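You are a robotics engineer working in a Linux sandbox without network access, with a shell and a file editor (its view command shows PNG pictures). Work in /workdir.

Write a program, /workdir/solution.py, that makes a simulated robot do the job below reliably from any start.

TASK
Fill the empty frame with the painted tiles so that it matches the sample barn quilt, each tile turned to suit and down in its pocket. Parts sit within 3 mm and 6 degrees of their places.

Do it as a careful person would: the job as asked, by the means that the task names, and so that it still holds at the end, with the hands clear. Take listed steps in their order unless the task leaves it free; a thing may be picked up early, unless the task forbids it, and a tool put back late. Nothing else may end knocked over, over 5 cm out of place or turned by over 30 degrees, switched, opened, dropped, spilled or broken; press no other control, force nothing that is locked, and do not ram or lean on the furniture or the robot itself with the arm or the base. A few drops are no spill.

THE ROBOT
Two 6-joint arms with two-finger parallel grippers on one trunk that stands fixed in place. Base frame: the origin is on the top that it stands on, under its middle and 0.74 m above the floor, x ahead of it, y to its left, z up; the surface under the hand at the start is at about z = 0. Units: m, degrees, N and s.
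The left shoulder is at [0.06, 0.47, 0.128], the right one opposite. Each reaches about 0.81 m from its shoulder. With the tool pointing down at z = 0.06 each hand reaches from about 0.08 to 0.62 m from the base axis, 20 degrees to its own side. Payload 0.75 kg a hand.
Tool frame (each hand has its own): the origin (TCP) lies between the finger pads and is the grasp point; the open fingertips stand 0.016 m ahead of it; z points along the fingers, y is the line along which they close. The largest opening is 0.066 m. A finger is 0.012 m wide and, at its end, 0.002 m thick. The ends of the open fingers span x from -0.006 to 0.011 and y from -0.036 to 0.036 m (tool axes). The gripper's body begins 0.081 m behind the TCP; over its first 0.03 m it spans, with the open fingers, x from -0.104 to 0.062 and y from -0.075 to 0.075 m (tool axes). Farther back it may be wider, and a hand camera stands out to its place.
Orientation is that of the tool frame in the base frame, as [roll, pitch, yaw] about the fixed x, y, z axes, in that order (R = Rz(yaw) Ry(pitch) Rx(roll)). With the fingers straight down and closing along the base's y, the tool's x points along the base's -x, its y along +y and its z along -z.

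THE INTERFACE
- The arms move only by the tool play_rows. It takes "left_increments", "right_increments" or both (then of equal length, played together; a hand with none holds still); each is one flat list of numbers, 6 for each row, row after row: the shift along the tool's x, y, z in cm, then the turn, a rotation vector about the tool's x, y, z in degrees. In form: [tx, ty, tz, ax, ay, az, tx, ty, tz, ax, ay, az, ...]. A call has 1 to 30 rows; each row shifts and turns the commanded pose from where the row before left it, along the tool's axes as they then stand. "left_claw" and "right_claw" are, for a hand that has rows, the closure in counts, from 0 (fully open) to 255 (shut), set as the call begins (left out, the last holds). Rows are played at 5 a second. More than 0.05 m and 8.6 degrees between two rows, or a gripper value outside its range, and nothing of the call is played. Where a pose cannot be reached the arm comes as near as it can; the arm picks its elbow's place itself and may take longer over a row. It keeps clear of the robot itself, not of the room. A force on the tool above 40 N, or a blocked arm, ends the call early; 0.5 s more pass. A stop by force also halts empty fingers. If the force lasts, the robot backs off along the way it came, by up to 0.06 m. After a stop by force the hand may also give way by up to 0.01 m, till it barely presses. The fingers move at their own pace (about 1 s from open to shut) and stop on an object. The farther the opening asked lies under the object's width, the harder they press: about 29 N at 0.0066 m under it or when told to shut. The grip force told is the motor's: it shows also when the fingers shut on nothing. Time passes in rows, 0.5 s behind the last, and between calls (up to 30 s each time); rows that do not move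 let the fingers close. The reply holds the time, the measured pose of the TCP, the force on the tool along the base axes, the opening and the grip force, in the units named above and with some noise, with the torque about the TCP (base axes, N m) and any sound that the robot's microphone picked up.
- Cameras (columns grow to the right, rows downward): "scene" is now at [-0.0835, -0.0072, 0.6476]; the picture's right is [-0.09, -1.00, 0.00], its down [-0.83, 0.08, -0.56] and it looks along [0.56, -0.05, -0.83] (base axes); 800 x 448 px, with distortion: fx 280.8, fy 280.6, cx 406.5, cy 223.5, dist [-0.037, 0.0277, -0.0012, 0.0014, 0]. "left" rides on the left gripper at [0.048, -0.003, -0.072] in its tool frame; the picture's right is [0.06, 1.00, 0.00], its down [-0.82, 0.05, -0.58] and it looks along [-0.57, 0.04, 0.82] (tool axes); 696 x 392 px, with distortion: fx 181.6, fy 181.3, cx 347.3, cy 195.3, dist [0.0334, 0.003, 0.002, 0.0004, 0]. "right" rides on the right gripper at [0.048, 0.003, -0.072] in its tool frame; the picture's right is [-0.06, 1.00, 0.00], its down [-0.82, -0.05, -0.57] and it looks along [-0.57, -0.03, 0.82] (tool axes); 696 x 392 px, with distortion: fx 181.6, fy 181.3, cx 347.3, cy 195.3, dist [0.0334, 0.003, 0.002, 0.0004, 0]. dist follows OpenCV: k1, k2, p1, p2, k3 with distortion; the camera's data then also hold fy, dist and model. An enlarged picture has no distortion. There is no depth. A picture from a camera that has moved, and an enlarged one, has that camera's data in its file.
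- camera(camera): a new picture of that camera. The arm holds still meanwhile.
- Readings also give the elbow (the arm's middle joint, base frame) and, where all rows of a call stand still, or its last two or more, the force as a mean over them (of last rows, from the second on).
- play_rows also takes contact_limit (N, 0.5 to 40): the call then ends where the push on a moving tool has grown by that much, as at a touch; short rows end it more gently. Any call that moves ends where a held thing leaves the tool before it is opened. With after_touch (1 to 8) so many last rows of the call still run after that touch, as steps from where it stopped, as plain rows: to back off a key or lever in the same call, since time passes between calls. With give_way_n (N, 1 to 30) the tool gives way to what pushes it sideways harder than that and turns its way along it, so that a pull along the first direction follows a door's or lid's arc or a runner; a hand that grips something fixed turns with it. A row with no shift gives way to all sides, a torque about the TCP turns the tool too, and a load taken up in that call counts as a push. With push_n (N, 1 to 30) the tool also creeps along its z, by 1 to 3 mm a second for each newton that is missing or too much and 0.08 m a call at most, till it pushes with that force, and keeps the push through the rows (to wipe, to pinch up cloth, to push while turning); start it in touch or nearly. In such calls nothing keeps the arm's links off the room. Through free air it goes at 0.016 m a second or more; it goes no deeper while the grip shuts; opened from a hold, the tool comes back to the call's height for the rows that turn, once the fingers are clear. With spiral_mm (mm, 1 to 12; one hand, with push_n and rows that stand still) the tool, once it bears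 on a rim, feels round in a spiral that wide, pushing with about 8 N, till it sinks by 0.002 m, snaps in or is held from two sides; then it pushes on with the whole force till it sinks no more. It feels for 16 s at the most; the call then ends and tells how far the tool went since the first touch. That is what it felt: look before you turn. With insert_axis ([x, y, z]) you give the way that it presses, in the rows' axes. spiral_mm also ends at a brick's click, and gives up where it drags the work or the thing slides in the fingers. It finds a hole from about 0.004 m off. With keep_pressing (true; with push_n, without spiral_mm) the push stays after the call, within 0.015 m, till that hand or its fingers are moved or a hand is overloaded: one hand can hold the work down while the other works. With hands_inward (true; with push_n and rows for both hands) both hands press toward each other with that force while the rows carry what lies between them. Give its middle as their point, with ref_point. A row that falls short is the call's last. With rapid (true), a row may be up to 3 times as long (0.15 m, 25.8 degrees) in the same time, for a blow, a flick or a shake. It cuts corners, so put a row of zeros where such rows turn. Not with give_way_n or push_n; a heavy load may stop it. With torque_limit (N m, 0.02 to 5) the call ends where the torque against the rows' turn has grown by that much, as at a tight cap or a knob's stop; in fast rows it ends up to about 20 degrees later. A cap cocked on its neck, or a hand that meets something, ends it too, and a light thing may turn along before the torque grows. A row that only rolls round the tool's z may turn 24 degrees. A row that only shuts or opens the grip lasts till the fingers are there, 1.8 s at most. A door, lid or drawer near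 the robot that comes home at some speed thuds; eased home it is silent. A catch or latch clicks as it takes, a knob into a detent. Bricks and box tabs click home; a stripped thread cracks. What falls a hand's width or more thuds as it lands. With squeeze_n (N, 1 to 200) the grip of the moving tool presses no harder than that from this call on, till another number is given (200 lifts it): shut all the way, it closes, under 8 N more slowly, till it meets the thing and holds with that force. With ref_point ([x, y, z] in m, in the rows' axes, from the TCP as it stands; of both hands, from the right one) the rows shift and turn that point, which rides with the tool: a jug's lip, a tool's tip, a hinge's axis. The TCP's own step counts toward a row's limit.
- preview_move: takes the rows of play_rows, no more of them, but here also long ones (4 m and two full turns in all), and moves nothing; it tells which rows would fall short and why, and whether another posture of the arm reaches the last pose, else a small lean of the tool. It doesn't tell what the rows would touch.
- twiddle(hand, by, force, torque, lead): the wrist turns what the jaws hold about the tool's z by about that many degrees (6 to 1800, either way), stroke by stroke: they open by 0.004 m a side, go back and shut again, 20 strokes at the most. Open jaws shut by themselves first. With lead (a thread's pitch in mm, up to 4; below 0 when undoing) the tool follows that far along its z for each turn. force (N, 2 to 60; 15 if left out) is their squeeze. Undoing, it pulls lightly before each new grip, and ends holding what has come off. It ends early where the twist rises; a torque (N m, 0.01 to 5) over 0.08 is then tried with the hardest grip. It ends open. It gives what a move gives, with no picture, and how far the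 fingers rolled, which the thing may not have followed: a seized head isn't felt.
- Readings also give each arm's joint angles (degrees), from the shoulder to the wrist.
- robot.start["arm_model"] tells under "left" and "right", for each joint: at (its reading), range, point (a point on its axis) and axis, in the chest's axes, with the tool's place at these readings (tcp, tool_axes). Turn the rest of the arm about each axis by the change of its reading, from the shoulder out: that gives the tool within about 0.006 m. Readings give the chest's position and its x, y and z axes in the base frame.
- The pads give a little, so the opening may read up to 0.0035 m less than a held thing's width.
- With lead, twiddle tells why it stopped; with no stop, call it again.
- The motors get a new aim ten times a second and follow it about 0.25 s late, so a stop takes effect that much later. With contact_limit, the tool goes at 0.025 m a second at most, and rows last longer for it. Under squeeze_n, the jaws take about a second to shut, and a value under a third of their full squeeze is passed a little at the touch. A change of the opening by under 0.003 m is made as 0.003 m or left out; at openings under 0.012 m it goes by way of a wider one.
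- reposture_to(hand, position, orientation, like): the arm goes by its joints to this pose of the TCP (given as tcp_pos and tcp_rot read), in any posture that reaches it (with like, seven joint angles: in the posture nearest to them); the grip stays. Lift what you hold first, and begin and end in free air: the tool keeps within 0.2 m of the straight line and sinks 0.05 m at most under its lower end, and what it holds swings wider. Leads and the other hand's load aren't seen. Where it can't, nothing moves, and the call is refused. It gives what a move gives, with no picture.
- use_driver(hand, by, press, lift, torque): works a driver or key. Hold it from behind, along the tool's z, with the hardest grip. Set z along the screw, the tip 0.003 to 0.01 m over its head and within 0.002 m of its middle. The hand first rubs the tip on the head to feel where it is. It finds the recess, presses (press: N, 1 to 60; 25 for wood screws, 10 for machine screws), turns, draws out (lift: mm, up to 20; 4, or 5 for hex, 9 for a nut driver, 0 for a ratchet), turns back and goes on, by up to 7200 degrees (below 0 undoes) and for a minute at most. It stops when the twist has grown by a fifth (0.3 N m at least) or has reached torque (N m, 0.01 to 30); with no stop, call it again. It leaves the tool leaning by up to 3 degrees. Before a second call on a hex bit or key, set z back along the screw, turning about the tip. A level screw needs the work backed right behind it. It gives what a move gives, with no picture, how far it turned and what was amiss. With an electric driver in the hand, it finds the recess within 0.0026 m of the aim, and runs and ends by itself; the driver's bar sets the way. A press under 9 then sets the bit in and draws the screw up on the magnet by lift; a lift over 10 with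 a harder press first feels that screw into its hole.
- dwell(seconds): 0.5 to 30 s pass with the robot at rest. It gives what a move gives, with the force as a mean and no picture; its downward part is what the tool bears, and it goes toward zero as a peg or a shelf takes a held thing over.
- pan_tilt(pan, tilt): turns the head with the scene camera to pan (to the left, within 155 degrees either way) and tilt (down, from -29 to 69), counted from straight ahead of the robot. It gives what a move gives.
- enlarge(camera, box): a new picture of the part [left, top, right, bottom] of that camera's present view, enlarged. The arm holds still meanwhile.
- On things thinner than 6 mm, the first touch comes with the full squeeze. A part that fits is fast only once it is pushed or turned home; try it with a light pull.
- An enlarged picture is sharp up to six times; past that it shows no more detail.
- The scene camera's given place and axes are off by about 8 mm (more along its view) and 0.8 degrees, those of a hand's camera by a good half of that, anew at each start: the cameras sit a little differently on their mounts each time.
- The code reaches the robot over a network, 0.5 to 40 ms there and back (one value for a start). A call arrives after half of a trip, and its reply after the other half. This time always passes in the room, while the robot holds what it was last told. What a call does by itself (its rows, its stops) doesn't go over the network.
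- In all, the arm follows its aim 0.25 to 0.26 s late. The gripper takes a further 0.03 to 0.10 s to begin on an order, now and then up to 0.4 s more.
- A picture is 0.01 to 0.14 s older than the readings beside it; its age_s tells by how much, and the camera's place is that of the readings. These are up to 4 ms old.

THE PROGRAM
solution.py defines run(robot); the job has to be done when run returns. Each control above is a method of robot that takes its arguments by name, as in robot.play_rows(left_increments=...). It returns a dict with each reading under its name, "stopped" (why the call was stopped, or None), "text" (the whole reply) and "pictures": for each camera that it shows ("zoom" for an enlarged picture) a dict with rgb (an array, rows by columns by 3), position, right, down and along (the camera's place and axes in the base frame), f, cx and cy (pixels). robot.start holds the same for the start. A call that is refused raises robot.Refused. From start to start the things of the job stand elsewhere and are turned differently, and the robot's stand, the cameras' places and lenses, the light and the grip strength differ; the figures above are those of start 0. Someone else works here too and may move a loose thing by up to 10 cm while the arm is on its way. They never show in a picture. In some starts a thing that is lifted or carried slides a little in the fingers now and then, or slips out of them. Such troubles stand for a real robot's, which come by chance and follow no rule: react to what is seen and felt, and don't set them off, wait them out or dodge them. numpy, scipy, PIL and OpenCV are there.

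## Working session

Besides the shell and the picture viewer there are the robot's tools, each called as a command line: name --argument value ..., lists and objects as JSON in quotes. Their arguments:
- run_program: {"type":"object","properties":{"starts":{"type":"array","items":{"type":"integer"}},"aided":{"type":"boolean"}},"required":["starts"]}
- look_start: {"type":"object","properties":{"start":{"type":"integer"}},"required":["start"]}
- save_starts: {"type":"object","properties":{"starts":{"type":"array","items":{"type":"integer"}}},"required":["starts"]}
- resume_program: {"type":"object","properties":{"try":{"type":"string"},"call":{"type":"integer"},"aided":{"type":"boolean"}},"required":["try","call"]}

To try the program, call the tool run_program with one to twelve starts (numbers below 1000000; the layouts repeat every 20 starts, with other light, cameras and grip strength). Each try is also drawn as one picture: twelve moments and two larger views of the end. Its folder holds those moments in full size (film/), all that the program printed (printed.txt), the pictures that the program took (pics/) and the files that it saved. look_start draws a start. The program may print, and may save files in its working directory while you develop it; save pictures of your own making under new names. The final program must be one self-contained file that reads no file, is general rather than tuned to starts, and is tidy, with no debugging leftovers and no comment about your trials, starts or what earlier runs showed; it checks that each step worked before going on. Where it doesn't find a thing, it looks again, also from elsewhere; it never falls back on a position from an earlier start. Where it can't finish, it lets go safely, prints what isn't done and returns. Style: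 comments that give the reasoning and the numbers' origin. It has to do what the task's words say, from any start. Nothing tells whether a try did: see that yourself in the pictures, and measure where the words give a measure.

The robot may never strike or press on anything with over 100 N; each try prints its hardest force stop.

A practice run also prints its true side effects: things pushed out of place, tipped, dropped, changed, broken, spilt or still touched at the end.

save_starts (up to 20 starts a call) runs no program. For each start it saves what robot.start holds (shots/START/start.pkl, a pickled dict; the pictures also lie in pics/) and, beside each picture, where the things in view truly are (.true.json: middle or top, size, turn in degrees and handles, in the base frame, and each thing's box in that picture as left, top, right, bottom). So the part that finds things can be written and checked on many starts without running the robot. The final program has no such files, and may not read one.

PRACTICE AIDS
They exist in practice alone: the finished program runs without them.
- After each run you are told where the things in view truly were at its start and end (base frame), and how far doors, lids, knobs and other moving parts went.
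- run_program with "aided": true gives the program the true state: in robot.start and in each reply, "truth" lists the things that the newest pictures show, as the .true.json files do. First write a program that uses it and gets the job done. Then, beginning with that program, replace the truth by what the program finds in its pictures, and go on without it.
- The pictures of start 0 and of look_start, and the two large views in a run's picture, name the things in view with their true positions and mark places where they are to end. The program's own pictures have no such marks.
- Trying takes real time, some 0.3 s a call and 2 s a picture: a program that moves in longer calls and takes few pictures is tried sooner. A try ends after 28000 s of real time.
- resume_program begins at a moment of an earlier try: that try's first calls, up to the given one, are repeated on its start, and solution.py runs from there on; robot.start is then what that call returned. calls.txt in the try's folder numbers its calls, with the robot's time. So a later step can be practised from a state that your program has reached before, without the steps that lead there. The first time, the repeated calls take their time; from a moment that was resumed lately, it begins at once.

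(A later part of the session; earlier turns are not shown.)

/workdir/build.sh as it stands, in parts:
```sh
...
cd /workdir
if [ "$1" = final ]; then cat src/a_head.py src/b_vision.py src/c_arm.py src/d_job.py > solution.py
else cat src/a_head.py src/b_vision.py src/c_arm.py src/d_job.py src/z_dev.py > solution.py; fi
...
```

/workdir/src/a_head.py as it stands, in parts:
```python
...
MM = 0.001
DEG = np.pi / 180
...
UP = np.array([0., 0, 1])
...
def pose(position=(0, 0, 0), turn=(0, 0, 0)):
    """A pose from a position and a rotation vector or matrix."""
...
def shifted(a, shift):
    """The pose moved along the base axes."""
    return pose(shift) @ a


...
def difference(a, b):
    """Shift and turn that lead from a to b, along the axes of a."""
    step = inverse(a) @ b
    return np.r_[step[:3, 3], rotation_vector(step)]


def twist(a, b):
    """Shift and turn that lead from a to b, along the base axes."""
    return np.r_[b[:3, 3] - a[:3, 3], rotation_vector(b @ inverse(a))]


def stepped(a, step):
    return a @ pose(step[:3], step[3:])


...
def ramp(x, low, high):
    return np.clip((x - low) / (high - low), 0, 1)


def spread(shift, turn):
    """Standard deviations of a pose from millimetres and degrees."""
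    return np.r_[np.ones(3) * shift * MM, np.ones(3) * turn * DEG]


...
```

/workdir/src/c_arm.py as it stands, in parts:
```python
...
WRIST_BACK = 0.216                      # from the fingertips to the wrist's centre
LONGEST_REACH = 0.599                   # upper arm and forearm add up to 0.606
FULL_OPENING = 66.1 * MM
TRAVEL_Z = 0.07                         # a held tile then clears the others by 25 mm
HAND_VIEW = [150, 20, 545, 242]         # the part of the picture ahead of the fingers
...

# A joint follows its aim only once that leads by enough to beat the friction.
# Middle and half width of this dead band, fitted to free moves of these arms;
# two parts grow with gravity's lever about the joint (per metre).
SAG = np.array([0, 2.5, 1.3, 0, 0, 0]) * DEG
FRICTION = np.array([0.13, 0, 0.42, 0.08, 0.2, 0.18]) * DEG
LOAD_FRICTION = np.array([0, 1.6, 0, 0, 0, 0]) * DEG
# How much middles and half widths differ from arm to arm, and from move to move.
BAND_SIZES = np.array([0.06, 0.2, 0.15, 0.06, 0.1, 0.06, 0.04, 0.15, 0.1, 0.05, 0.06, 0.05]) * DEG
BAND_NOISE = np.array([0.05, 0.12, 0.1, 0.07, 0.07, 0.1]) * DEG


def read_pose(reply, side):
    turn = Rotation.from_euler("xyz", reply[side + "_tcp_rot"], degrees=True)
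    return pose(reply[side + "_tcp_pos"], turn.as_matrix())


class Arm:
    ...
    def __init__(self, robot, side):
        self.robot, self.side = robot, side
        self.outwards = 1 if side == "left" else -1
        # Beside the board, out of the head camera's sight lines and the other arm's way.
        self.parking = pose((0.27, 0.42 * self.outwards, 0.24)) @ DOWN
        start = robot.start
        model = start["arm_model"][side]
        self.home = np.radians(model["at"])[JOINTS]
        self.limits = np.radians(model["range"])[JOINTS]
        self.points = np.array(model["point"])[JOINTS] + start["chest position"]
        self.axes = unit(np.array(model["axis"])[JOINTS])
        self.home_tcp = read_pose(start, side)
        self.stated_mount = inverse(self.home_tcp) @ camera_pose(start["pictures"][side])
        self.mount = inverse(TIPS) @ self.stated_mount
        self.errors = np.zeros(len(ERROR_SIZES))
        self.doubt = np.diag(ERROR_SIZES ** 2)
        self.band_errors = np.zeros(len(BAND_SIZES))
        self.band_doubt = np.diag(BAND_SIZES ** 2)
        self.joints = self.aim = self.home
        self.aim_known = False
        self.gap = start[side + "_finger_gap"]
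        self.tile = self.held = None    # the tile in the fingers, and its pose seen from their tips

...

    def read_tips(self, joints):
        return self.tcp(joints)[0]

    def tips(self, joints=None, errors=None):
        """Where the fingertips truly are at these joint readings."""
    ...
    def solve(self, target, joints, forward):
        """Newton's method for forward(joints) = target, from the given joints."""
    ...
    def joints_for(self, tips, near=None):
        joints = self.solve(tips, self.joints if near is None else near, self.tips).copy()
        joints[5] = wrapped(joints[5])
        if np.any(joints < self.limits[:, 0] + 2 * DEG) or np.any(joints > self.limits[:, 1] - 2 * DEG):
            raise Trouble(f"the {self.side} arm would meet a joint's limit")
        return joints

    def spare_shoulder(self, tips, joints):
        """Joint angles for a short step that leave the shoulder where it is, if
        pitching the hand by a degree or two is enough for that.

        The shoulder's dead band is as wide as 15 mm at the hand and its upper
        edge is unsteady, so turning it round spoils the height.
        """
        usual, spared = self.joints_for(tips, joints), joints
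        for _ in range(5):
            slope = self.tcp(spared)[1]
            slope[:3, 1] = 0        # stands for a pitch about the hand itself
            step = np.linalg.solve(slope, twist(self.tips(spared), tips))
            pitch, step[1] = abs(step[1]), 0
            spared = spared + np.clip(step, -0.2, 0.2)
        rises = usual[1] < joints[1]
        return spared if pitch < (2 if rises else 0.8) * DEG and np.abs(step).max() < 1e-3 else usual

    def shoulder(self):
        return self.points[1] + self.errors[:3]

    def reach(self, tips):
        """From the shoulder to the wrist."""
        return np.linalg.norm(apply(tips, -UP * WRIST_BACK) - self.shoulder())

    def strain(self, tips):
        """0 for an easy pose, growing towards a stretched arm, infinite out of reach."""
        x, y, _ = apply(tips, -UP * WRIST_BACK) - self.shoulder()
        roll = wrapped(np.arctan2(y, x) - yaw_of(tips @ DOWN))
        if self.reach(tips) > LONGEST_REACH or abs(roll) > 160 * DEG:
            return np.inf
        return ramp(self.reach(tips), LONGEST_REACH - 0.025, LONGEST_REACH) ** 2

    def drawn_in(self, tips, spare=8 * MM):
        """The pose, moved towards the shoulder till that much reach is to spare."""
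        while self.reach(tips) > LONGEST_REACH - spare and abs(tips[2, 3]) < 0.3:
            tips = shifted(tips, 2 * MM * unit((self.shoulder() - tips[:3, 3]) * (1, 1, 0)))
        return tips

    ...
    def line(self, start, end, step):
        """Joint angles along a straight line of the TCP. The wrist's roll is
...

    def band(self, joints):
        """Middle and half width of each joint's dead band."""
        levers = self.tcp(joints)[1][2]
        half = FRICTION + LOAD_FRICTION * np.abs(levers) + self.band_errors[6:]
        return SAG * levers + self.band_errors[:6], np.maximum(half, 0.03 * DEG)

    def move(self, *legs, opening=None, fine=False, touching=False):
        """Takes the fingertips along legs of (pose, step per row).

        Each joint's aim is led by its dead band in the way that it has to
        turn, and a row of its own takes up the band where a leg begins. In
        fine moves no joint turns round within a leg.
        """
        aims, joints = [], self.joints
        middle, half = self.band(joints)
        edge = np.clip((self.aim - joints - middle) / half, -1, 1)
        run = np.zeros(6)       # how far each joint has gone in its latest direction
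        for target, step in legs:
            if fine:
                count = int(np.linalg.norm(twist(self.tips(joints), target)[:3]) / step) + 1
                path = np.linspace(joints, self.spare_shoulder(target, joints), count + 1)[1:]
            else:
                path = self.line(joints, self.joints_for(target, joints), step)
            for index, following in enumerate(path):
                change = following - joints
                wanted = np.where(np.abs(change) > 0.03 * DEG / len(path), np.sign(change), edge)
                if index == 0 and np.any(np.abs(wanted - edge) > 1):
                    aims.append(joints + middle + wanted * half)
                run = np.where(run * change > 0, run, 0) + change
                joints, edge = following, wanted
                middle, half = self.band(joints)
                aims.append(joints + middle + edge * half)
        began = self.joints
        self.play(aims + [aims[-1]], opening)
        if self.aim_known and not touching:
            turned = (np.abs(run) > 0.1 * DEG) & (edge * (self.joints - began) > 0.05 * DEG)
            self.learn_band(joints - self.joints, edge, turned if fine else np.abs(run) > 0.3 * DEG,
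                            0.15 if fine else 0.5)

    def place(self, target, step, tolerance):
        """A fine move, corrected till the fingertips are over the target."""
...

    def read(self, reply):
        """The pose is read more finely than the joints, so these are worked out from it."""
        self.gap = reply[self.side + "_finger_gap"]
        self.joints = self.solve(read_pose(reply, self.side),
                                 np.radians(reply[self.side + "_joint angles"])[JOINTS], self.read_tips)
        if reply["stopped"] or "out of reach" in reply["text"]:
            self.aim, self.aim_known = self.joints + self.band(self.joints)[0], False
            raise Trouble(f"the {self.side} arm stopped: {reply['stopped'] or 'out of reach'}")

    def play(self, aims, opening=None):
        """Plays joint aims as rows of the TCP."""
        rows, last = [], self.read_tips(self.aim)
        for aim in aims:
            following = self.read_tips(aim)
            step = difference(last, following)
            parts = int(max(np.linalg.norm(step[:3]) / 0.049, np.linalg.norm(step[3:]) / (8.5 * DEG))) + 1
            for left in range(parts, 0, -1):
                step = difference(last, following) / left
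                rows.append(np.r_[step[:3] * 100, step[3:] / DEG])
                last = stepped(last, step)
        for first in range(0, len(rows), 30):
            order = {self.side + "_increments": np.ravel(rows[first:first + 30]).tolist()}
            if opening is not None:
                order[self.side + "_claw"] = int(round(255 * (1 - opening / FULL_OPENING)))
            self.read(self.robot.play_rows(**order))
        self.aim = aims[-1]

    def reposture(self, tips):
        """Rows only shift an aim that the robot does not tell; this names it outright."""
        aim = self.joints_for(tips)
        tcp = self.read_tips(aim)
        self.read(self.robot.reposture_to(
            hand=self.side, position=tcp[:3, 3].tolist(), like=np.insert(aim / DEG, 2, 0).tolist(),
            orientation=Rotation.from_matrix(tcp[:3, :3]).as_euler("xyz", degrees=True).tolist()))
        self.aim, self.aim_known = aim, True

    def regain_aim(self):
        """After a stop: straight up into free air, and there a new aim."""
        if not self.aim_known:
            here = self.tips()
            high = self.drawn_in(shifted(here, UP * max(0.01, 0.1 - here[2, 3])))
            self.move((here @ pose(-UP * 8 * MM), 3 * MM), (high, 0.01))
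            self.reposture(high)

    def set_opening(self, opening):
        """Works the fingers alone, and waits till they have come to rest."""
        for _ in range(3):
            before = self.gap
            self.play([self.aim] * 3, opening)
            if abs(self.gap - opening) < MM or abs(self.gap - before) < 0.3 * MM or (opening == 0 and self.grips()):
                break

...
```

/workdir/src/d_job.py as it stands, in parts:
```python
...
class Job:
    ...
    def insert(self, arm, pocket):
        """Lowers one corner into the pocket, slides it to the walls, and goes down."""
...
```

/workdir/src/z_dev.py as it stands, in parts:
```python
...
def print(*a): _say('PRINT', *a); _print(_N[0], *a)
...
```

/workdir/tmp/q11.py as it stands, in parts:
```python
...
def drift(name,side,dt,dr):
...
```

```bash
cd /workdir && cat > tmp/q12.py <<'E'
exec(open('tmp/q11.py').read().split('q8.show(dc=.1,df=.05,off=.05)')[0])
for (n,s),R in zip(names,q8.DATA):
    o=drift(n,s,2,2)
    for d in R: d['aims']=d['aims']+np.linalg.solve(d['J'],o[d['n']])
show=q8.show
if __name__=='__main__':
    show(learn=False)
    for dc,df,off in((.5,.15,0),(.2,.1,0),(.1,.05,0),(0,0,0),(.1,.05,.05),(.1,.05,.1),(.1,.1,0),(.15,.15,0),(.1,.05,.2)): show(dc=dc,df=df,off=off)
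    show(dc=.1,df=.1,sw=.08); show(dc=.1,df=.1,sw=.25)
    E,X=show(dc=.1,df=.1); print(X[:,:12]); print(X.mean(0)); print(X.std(0))
    for lo,hi in((0,45),(45,60),(60,80),(80,100),(100,180)):
        for e1,e2 in((1,1),(1,-1),(-1,1),(-1,-1)):
            k=(E[:,5]>=lo)&(E[:,5]<hi)&(E[:,6]==e1)&(E[:,7]==e2)
            if k.sum()>2: print(lo,hi,e1,e2,k.sum(),'mean',E[k,:5].mean(0),'sd',E[k,:5].std(0))
E
python tmp/q12.py
```

```text
{'learn': False} 416 rms [0.85 0.85 1.01 0.25 0.4 ] down 279 [0.79 0.69 1.01 0.2  0.3 ] mean -0.09
{'dc': 0.5, 'df': 0.15, 'off': 0} 416 rms [0.86 0.88 1.15 0.22 0.38] down 279 [0.73 0.69 1.14 0.17 0.27] mean 0.2
{'dc': 0.2, 'df': 0.1, 'off': 0} 416 rms [0.8  0.81 1.08 0.22 0.38] down 279 [0.69 0.64 1.11 0.17 0.27] mean 0.2
{'dc': 0.1, 'df': 0.05, 'off': 0} 416 rms [0.79 0.78 1.06 0.21 0.38] down 279 [0.69 0.62 1.11 0.17 0.27] mean 0.21
{'dc': 0, 'df': 0, 'off': 0} 416 rms [0.78 0.76 1.07 0.21 0.38] down 279 [0.68 0.61 1.13 0.17 0.27] mean 0.28
{'dc': 0.1, 'df': 0.05, 'off': 0.05} 416 rms [0.79 0.78 1.05 0.21 0.37] down 279 [0.68 0.62 1.1  0.17 0.27] mean 0.2
{'dc': 0.1, 'df': 0.05, 'off': 0.1} 416 rms [0.8  0.8  1.05 0.21 0.36] down 279 [0.68 0.63 1.1  0.18 0.27] mean 0.2
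{'dc': 0.1, 'df': 0.1, 'off': 0} 416 rms [0.79 0.79 1.07 0.21 0.38] down 279 [0.69 0.63 1.11 0.17 0.27] mean 0.2
{'dc': 0.15, 'df': 0.15, 'off': 0} 416 rms [0.8  0.81 1.08 0.22 0.38] down 279 [0.69 0.64 1.12 0.17 0.27] mean 0.19
{'dc': 0.1, 'df': 0.05, 'off': 0.2} 416 rms [0.82 0.84 1.05 0.21 0.36] down 279 [0.7  0.66 1.1  0.18 0.28] mean 0.19
{'dc': 0.1, 'df': 0.1, 'sw': 0.08} 416 rms [0.81 0.8  1.08 0.22 0.38] down 279 [0.69 0.63 1.13 0.17 0.27] mean 0.22
{'dc': 0.1, 'df': 0.1, 'sw': 0.25} 416 rms [0.79 0.78 1.06 0.21 0.37] down 279 [0.69 0.62 1.11 0.17 0.27] mean 0.19
{'dc': 0.1, 'df': 0.1} 416 rms [0.79 0.79 1.07 0.21 0.38] down 279 [0.69 0.63 1.11 0.17 0.27] mean 0.2
[[-0.01  0.1  -0.13  0.02 -0.02 -0.01 -0.03 -0.    0.01  0.07 -0.04 -0.03]
 [-0.    0.19 -0.12  0.01  0.05 -0.04 -0.01 -0.04 -0.04  0.09 -0.06 -0.06]
 [-0.11  0.08 -0.08  0.04 -0.03  0.    0.   -0.04 -0.06  0.11 -0.   -0.01]
 [-0.04  0.13 -0.18  0.07  0.07 -0.01 -0.07  0.01 -0.   -0.05 -0.03 -0.12]
 [-0.01  0.04 -0.04 -0.02  0.04  0.04 -0.04 -0.04 -0.08  0.04 -0.06 -0.04]
 [-0.01  0.21 -0.11 -0.   -0.02  0.01 -0.03 -0.13 -0.    0.04 -0.01 -0.06]
 [-0.    0.08 -0.12  0.01  0.01  0.01 -0.05  0.03 -0.04  0.07  0.04 -0.01]
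 [-0.01  0.18 -0.08  0.09 -0.02  0.02 -0.05 -0.06 -0.05  0.02  0.01 -0.05]]
[-0.02  0.13 -0.11  0.03  0.01  0.   -0.04 -0.03 -0.03  0.05 -0.02 -0.05  0.    0.    0.    0.    0.    0.  ]
[0.03 0.06 0.04 0.03 0.04 0.02 0.02 0.04 0.03 0.05 0.03 0.03 0.   0.   0.   0.   0.   0.  ]
0 45 1 1 14 mean [ 0.17 -0.06  0.63 -0.02 -0.08] sd [0.82 0.47 1.69 0.22 0.48]
0 45 1 -1 19 mean [-0.39 -0.34 -0.12  0.14 -0.24] sd [1.44 1.53 1.28 0.56 1.14]
0 45 -1 1 6 mean [ 0.06 -0.05 -0.07 -0.29  0.57] sd [0.41 0.31 0.7  0.3  0.47]
45 60 1 1 28 mean [ 0.48 -0.14  0.87 -0.08 -0.02] sd [0.82 0.73 1.56 0.21 0.39]
45 60 1 -1 14 mean [-0.15 -0.37  0.2   0.11 -0.23] sd [0.68 1.09 1.11 0.2  0.32]
60 80 1 1 57 mean [ 0.14 -0.07  0.4  -0.03 -0.03] sd [0.77 0.58 1.19 0.19 0.27]
60 80 1 -1 26 mean [-0.19  0.38 -0.05  0.03 -0.03] sd [0.85 0.85 0.79 0.18 0.33]
60 80 -1 1 8 mean [ 0.16 -0.17  0.29  0.   -0.06] sd [0.73 0.75 0.8  0.09 0.23]
80 100 1 1 105 mean [-0.01  0.07  0.06  0.01 -0.03] sd [0.61 0.64 0.87 0.16 0.23]
80 100 1 -1 27 mean [-0.24 -0.08 -0.06  0.03 -0.04] sd [0.95 0.99 0.98 0.17 0.28]
80 100 -1 1 6 mean [ 0.14  0.21  1.14 -0.14 -0.01] sd [0.97 0.7  0.67 0.13 0.27]
100 180 1 1 75 mean [ 0.01 -0.07 -0.09  0.03 -0.01] sd [0.56 0.6  0.74 0.14 0.18]
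100 180 1 -1 8 mean [-0.07 -0.15 -0.24  0.06 -0.02] sd [0.68 0.81 0.37 0.12 0.15]
100 180 -1 1 21 mean [-0.01  0.39 -0.05  0.05 -0.04] sd [0.96 0.9  0.72 0.2  0.26]
```

```bash
cd /workdir && cat > tmp/q13.py <<'E'
exec(open('tmp/q12.py').read().split("show=q8.show")[0])
R=[dict(d,arm=i) for i,r in enumerate(q8.DATA) for d in r]
L=np.array([d['J'][2] for d in R]); Y=np.array([(d['aims'][-1]-d['q1'])/D for d in R]); Ed=np.array([d['edge'] for d in R])
ok=np.array([d['ok']&(abs(d['q1']-d['q0'])>.08*D) for d in R]); fine=np.array([bool(d['k'].get('fine')) for d in R])*1.; held=np.array([d['held'] for d in R])*1.
el=np.array([d['q1'][2]/D for d in R]); z=np.array([d['tips'][2,3] for d in R]); sd=np.array([1 if d['side']=='left' else -1 for d in R]); J=np.array([d['J'] for d in R])
v=np.array([np.abs(d['aims'][-2]-d['aims'][-3])/D if len(d['aims'])>2 else np.zeros(6) for d in R]); one=np.ones(len(R))
def fit(cols,label):
    res=np.zeros_like(Y); print(label)
    for j in range(6):
        C=cols(j); A=np.column_stack(list(C.values())); k=ok[:,j]&(z<.12); w=np.ones(len(R))
        for _ in range(5):
            c=np.linalg.lstsq((A*w[:,None])[k],(Y[:,j]*w)[k],rcond=1e-6)[0]; r=Y[:,j]-A@c; s=1.5*np.median(abs(r[k])); w=1/np.sqrt(1+(r/2/s)**2)
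        res[:,j]=r; print('  ',j,k.sum(),'sd %.3f rob %.3f'%(r[k].std(),s),' '.join('%s=%.2f'%x for x in zip(C,c)))
    k=ok[:,1]&ok[:,2]&(z<.09); t=np.einsum('nij,nj->ni',J,res*ok*D)[:,:3]*1000; dn=k&(Ed[:,1]>0)&(Ed[:,2]>0)
    print('   all',np.sqrt((t[k]**2).mean(0)),'down',np.sqrt((t[dn]**2).mean(0)),'down el>60',np.sqrt((t[dn&(el>60)]**2).mean(0)),'fine',np.sqrt((t[dn&(el>60)&(fine>0)]**2).mean(0)))
    return res
fit(lambda j:dict(L=L[:,j]*(j in(1,2)),e=Ed[:,j],eL=Ed[:,j]*abs(L[:,j])*(j==1)),'now')
fit(lambda j:dict(c=one,L=L[:,j]*(j in(1,2,3)),e=Ed[:,j],eL=Ed[:,j]*abs(L[:,j])*(j in(1,2))),'const')
fit(lambda j:dict(c=one,L=L[:,j]*(j in(1,2,3)),e=Ed[:,j],eL=Ed[:,j]*abs(L[:,j])*(j in(1,2)),ev=Ed[:,j]*np.minimum(v[:,j],1),ef=Ed[:,j]*fine,held=held),'speed')
r=fit(lambda j:dict(c=one,L=L[:,j]*(j in(1,2,3)),e=Ed[:,j],eL=Ed[:,j]*abs(L[:,j])*(j in(1,2)),ev=Ed[:,j]*np.minimum(v[:,j],1),ef=Ed[:,j]*fine,held=held,eo=Ed[:,2 if j!=2 else 1]*(j in(1,2,3)),st=np.maximum(70-el,0)/30*(j in(1,2,3))),'cross')
arm=np.array([d['arm'] for d in R])
for a in range(8): print(a,np.array([[r[(arm==a)&ok[:,j]&(Ed[:,j]==e)&(z<.12),j].mean() for e in(1,-1)] for j in range(6)]).ravel())
E
python tmp/q13.py 2>/dev/null
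```

```text
now
   0 326 sd 0.124 rob 0.110 L=0.00 e=0.10 eL=0.00
   1 459 sd 0.217 rob 0.172 L=2.23 e=0.15 eL=1.27
   2 548 sd 0.403 rob 0.264 L=1.81 e=0.43 eL=0.00
   3 368 sd 0.143 rob 0.156 L=0.00 e=0.15 eL=0.00
   4 588 sd 0.284 rob 0.254 L=0.00 e=0.18 eL=0.00
   5 375 sd 0.200 rob 0.190 L=0.00 e=0.12 eL=0.00
   all [0.74 0.74 1.02] down [0.63 0.6  1.06] down el>60 [0.59 0.6  0.88] fine [0.5  0.57 1.07]
const
   0 326 sd 0.124 rob 0.110 c=0.00 L=0.00 e=0.10 eL=0.00
   1 459 sd 0.212 rob 0.170 c=0.24 L=2.77 e=-0.00 eL=1.62
   2 548 sd 0.399 rob 0.271 c=-0.35 L=0.56 e=0.34 eL=0.36
   3 368 sd 0.133 rob 0.145 c=0.01 L=2.52 e=0.12 eL=0.00
   4 588 sd 0.283 rob 0.251 c=0.03 L=0.00 e=0.20 eL=0.00
   5 375 sd 0.200 rob 0.189 c=0.01 L=0.00 e=0.12 eL=0.00
   all [0.74 0.74 1.  ] down [0.66 0.6  1.04] down el>60 [0.61 0.6  0.87] fine [0.5  0.59 1.06]
speed
   0 326 sd 0.119 rob 0.101 c=0.02 L=0.00 e=0.09 eL=-0.00 ev=0.01 ef=0.05 held=-0.05
   1 459 sd 0.200 rob 0.172 c=0.16 L=2.61 e=-0.07 eL=1.73 ev=0.20 ef=-0.05 held=-0.03
   2 548 sd 0.388 rob 0.268 c=-0.22 L=1.02 e=0.03 eL=1.23 ev=0.17 ef=0.06 held=-0.06
   3 368 sd 0.129 rob 0.136 c=0.02 L=2.39 e=0.10 eL=0.00 ev=0.12 ef=0.01 held=-0.02
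   4 588 sd 0.277 rob 0.252 c=0.06 L=-0.00 e=0.13 eL=0.00 ev=0.12 ef=0.06 held=-0.02
   5 375 sd 0.197 rob 0.185 c=0.00 L=-0.00 e=0.15 eL=0.00 ev=-0.01 ef=-0.06 held=0.01
   all [0.73 0.73 1.  ] down [0.63 0.61 1.03] down el>60 [0.61 0.61 0.85] fine [0.51 0.57 0.93]
cross
   0 326 sd 0.119 rob 0.101 c=0.02 L=0.00 e=0.09 eL=0.00 ev=0.01 ef=0.05 held=-0.05 eo=0.00 st=0.00
   1 459 sd 0.198 rob 0.166 c=0.16 L=2.53 e=-0.06 eL=1.69 ev=0.20 ef=-0.05 held=-0.02 eo=-0.03 st=-0.07
   2 548 sd 0.378 rob 0.261 c=-0.24 L=0.69 e=0.09 eL=0.87 ev=0.23 ef=0.08 held=-0.02 eo=-0.07 st=-0.16
   3 368 sd 0.129 rob 0.134 c=0.02 L=2.34 e=0.10 eL=-0.00 ev=0.12 ef=0.01 held=-0.01 eo=-0.01 st=-0.01
   4 588 sd 0.277 rob 0.252 c=0.06 L=0.00 e=0.13 eL=0.00 ev=0.12 ef=0.06 held=-0.02 eo=0.00 st=0.00
   5 375 sd 0.197 rob 0.185 c=0.00 L=0.00 e=0.15 eL=-0.00 ev=-0.01 ef=-0.06 held=0.01 eo=0.00 st=0.00
   all [0.74 0.73 0.95] down [0.62 0.61 0.95] down el>60 [0.6  0.61 0.83] fine [0.51 0.58 0.96]
0 [ 0.01  0.01  0.02 -0.04  0.06 -0.07  0.04  0.02 -0.02 -0.04  0.03 -0.06]
1 [ 0.02 -0.03  0.   -0.02  0.    0.04  0.03  0.01 -0.03  0.08 -0.02 -0.06]
2 [-0.05 -0.12  0.16 -0.08 -0.1  -0.85 -0.01 -0.03  0.4  -0.02 -0.02  0.12]
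3 [-0.03  0.01  0.04 -0.05  0.01 -0.07 -0.04  0.    0.06 -0.01 -0.05  0.03]
4 [-0.01  0.07 -0.02  0.04 -0.01  0.07 -0.   -0.02  0.04 -0.    0.05  0.03]
5 [ 0.01  0.04 -0.08  0.15  0.03  0.01 -0.01  0.02 -0.11 -0.08 -0.08  0.03]
6 [ 0.01  0.01 -0.01 -0.1  -0.04 -0.01  0.01 -0.01  0.06 -0.02  0.09 -0.03]
7 [ 0.01  0.    0.01  0.   -0.    0.07 -0.   -0.01 -0.06 -0.01  0.14 -0.  ]
```

```bash
cd /workdir && cp -r src src_011 && python - <<'E'
import re
p='src/c_arm.py'; s=open(p).read()
def rep(a,b):
    global s
    assert s.count(a)==1,(s.count(a),a); s=s.replace(a,b)
def between(a,b,new):
    global s
    i=s.index(a); j=s.index(b,i); s=s[:i]+new+s[j:]
between('# A joint follows its aim','def read_pose','''# A joint follows its aim only once that leads by enough to beat the friction.
# Middle and half width of this dead band, fitted to free moves of these arms;
# two parts grow with gravity's lever about the joint (per metre).
SAG = np.array([0, 2.23, 1.81, 2.5, 0, 0]) * DEG
FRICTION = np.array([0.1, 0.15, 0.43, 0.12, 0.19, 0.12]) * DEG
LOAD_FRICTION = np.array([0, 1.27, 0, 0, 0, 0]) * DEG
ROW_UNITS = spread(10, 1)               # rows are given in centimetres and degrees


''')
rep('''        self.band_errors = np.zeros(len(BAND_SIZES))
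        self.band_doubt = np.diag(BAND_SIZES ** 2)
        self.joints = self.aim = self.home
        self.aim_known = False
''','''        self.joints = self.aim = self.home
        self.command, self.command_known = self.home_tcp, False     # the pose that rows start from
''')
between('    def spare_shoulder','    def shoulder(','''    def short_step(self, tips, joints):
        """Joint angles after a short step, and which joints rest in it.

        The dead bands of shoulder and elbow are some 10 mm wide at the hand,
        and turning them round spoils the height. So both rest in a level step,
        and the shoulder wherever it would have to rise. The hand pitches
        instead, by a degree for 4 mm.
        """
        usual, spared = self.joints_for(tips, joints), joints
        level = abs(tips[2, 3] - self.tips(joints)[2, 3]) < 0.5 * MM
        resting = np.array([0, level or usual[1] < joints[1], level, 0, 0, 0], bool)
        for _ in range(5):
            slope = self.tcp(spared)[1]
            slope[:3, 1] = 0                        # this column now stands for the pitch,
            if level:
                slope[:, 2] = np.r_[UP, 0, 0, 0]    # and this one for the height
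            step = np.linalg.solve(slope, twist(self.tips(spared), tips))
            pitch, step[resting] = abs(step[1]), 0
            spared = spared + np.clip(step, -0.2, 0.2)
        if resting.any() and pitch < 2.5 * DEG and np.abs(step).max() < 1e-3:
            return spared, resting
        return usual, np.zeros(6, bool)

''')
rep('''        return ramp(self.reach(tips), LONGEST_REACH - 0.025, LONGEST_REACH) ** 2
''','''        return (max(0, self.reach(tips) - EASY_REACH) / 0.043) ** 2
''')
rep('''LONGEST_REACH = 0.599                   # upper arm and forearm add up to 0.606
''','''LONGEST_REACH = 0.599                   # upper arm and forearm add up to 0.606
EASY_REACH = 0.51                       # beyond it the hand's scatter grows from 1 to several mm
''')
between('    def band(self','    def read(self','''    def band(self, joints):
        """Middle and half width of each joint's dead band."""
        levers = self.tcp(joints)[1][2]
        return SAG * levers, FRICTION + LOAD_FRICTION * np.abs(levers)

    def move(self, *legs, opening=None, fine=False):
        """Takes the fingertips along legs of (pose, step per row).

        Each joint's aim is led by its dead band in the way that it has to
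        turn, and a row of its own takes up the band where a leg begins. In
        fine moves no joint turns round within a leg.
        """
        aims, joints = [], self.joints
        middle, half = self.band(joints)
        edge = np.clip((self.aim - joints - middle) / half, -1, 1)
        for target, step in legs:
            if fine:
                end, resting = self.short_step(target, joints)
                count = int(np.linalg.norm(twist(self.tips(joints), target)[:3]) / step) + 1
                path = np.linspace(joints, end, count + 1)[1:]
            else:
                path, resting = self.line(joints, self.joints_for(target, joints), step), False
            for index, following in enumerate(path):
                change = following - joints
                wanted = np.where(np.abs(change) > 0.03 * DEG / len(path), np.sign(change), edge)
                wanted = np.where(resting, 0, wanted)
                if index == 0 and np.any(np.abs(wanted - edge) > 0.7):
                    aims.append(joints + middle + wanted * half)
                joints, edge = following, wanted
                middle, half = self.band(joints)
                aims.append(joints + middle + edge * half)
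        self.play(aims + [aims[-1]], opening)

    def level(self, target):
        """The pose at the present height of the fingertips."""
        return shifted(target, UP * (self.tips()[2, 3] - target[2, 3]))

    def place(self, target, step, tolerance):
        """A fine move, corrected till the fingertips are over the target."""
        self.move((target, step), fine=True)
        for _ in range(2):
            if np.abs(twist(self.tips(), target)[:2]).max() > tolerance:
                self.move((self.level(target), 1 * MM), fine=True)

    def lower(self, target, step, tolerance, slide=False):
        """A fine move down, carried on while the fingertips stay too high.
        With slide, they first go level till they are over the target.
        Returns how much too high they ended."""
        deeper = 0
        for _ in range(3):
            legs = [(self.level(target), 1.5 * MM)] if slide else []
            self.move(*legs, (shifted(target, -UP * deeper), step), fine=True)
            high = self.tips()[2, 3] - target[2, 3]
            if high < tolerance:
                break
            deeper, step = min(deeper + 0.8 * high, 3 * MM), 1 * MM
        return high

''')
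rep('''            self.aim, self.aim_known = self.joints + self.band(self.joints)[0], False
''','''            self.aim = self.joints + self.band(self.joints)[0]
            self.command, self.command_known = self.read_tips(self.aim), False
''')
between('    def play(self','    def set_opening','''    def play(self, aims, opening=None):
        """Plays joint aims as rows of the TCP."""
        rows, command = [], self.command
        for aim in aims:
            following = self.read_tips(aim)
            step = difference(command, following)
            parts = int(max(np.linalg.norm(step[:3]) / 0.049, np.linalg.norm(step[3:]) / (8.5 * DEG))) + 1
            for left in range(parts, 0, -1):
                # The robot keeps two decimals of a row; the next row makes up for the rest.
                rows.append(np.round(difference(command, following) / left / ROW_UNITS, 2))
                command = stepped(command, rows[-1] * ROW_UNITS)
        for first in range(0, len(rows), 30):
            order = {self.side + "_increments": np.ravel(rows[first:first + 30]).tolist()}
            if opening is not None:
                order[self.side + "_claw"] = int(round(255 * (1 - opening / FULL_OPENING)))
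            self.read(self.robot.play_rows(**order))
        self.aim, self.command = aims[-1], command

    def reposture(self, tips):
        """Rows only shift a command that the robot does not tell; this names it outright."""
        aim = self.joints_for(tips)
        tcp = self.read_tips(aim)
        position = tcp[:3, 3].round(3)
        angles = Rotation.from_matrix(tcp[:3, :3]).as_euler("xyz", degrees=True).round(1)
        self.read(self.robot.reposture_to(hand=self.side, position=position.tolist(), orientation=angles.tolist(),
                                          like=np.insert(aim / DEG, 2, 0).tolist()))
        self.command = pose(position, Rotation.from_euler("xyz", angles, degrees=True).as_matrix())
        self.aim, self.command_known = aim, True

    def regain_command(self):
        """After a stop: straight up into free air, and there a new command."""
        if not self.command_known:
            here = self.tips()
            high = self.drawn_in(shifted(here, UP * max(0.01, 0.1 - here[2, 3])))
            self.move((here @ pose(-UP * 8 * MM), 3 * MM), (high, 0.01))
            self.reposture(high)

''')
s=s.replace('read_tips','read_tcp')
open(p,'w').write(s)
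E
grep -n "aim_known\|touching\|regain" src/*.py
```

```text
src/c_arm.py:268:    def regain_command(self):
src/d_job.py:298:                arm.move((tile.pose @ hold, 1 * MM), fine=True, touching=True)
src/d_job.py:329:                 touching=True)
src/d_job.py:346:            arm.move((shifted(spot, -UP * depth * MM) @ inverse(arm.held), 2.5 * MM), fine=True, touching=True)
src/d_job.py:395:                     fine=True, touching=True)
src/d_job.py:400:            arm.move((shifted(arm.tips(), UP * (over - heights.min())), 4 * MM), touching=True)
src/d_job.py:445:                 fine=True, touching=True)
src/d_job.py:446:        arm.move((shifted(home, UP * 0.025), 5 * MM), touching=True)
src/d_job.py:503:            arm.regain_aim()
src/z_dev.py:32:    _say('  move', s.side[0], (t[:3, 3] / MM).round(0), 'err', _wd(t, s.tips()), 'el', round(s.joints[2] / DEG), 'F', _LOG[-1][2].get(s.side + '_contact_force'), 'gap', round(s.gap / MM, 1), 'fine' if k.get('fine') else '', 'T' if k.get('touching') else '')
```

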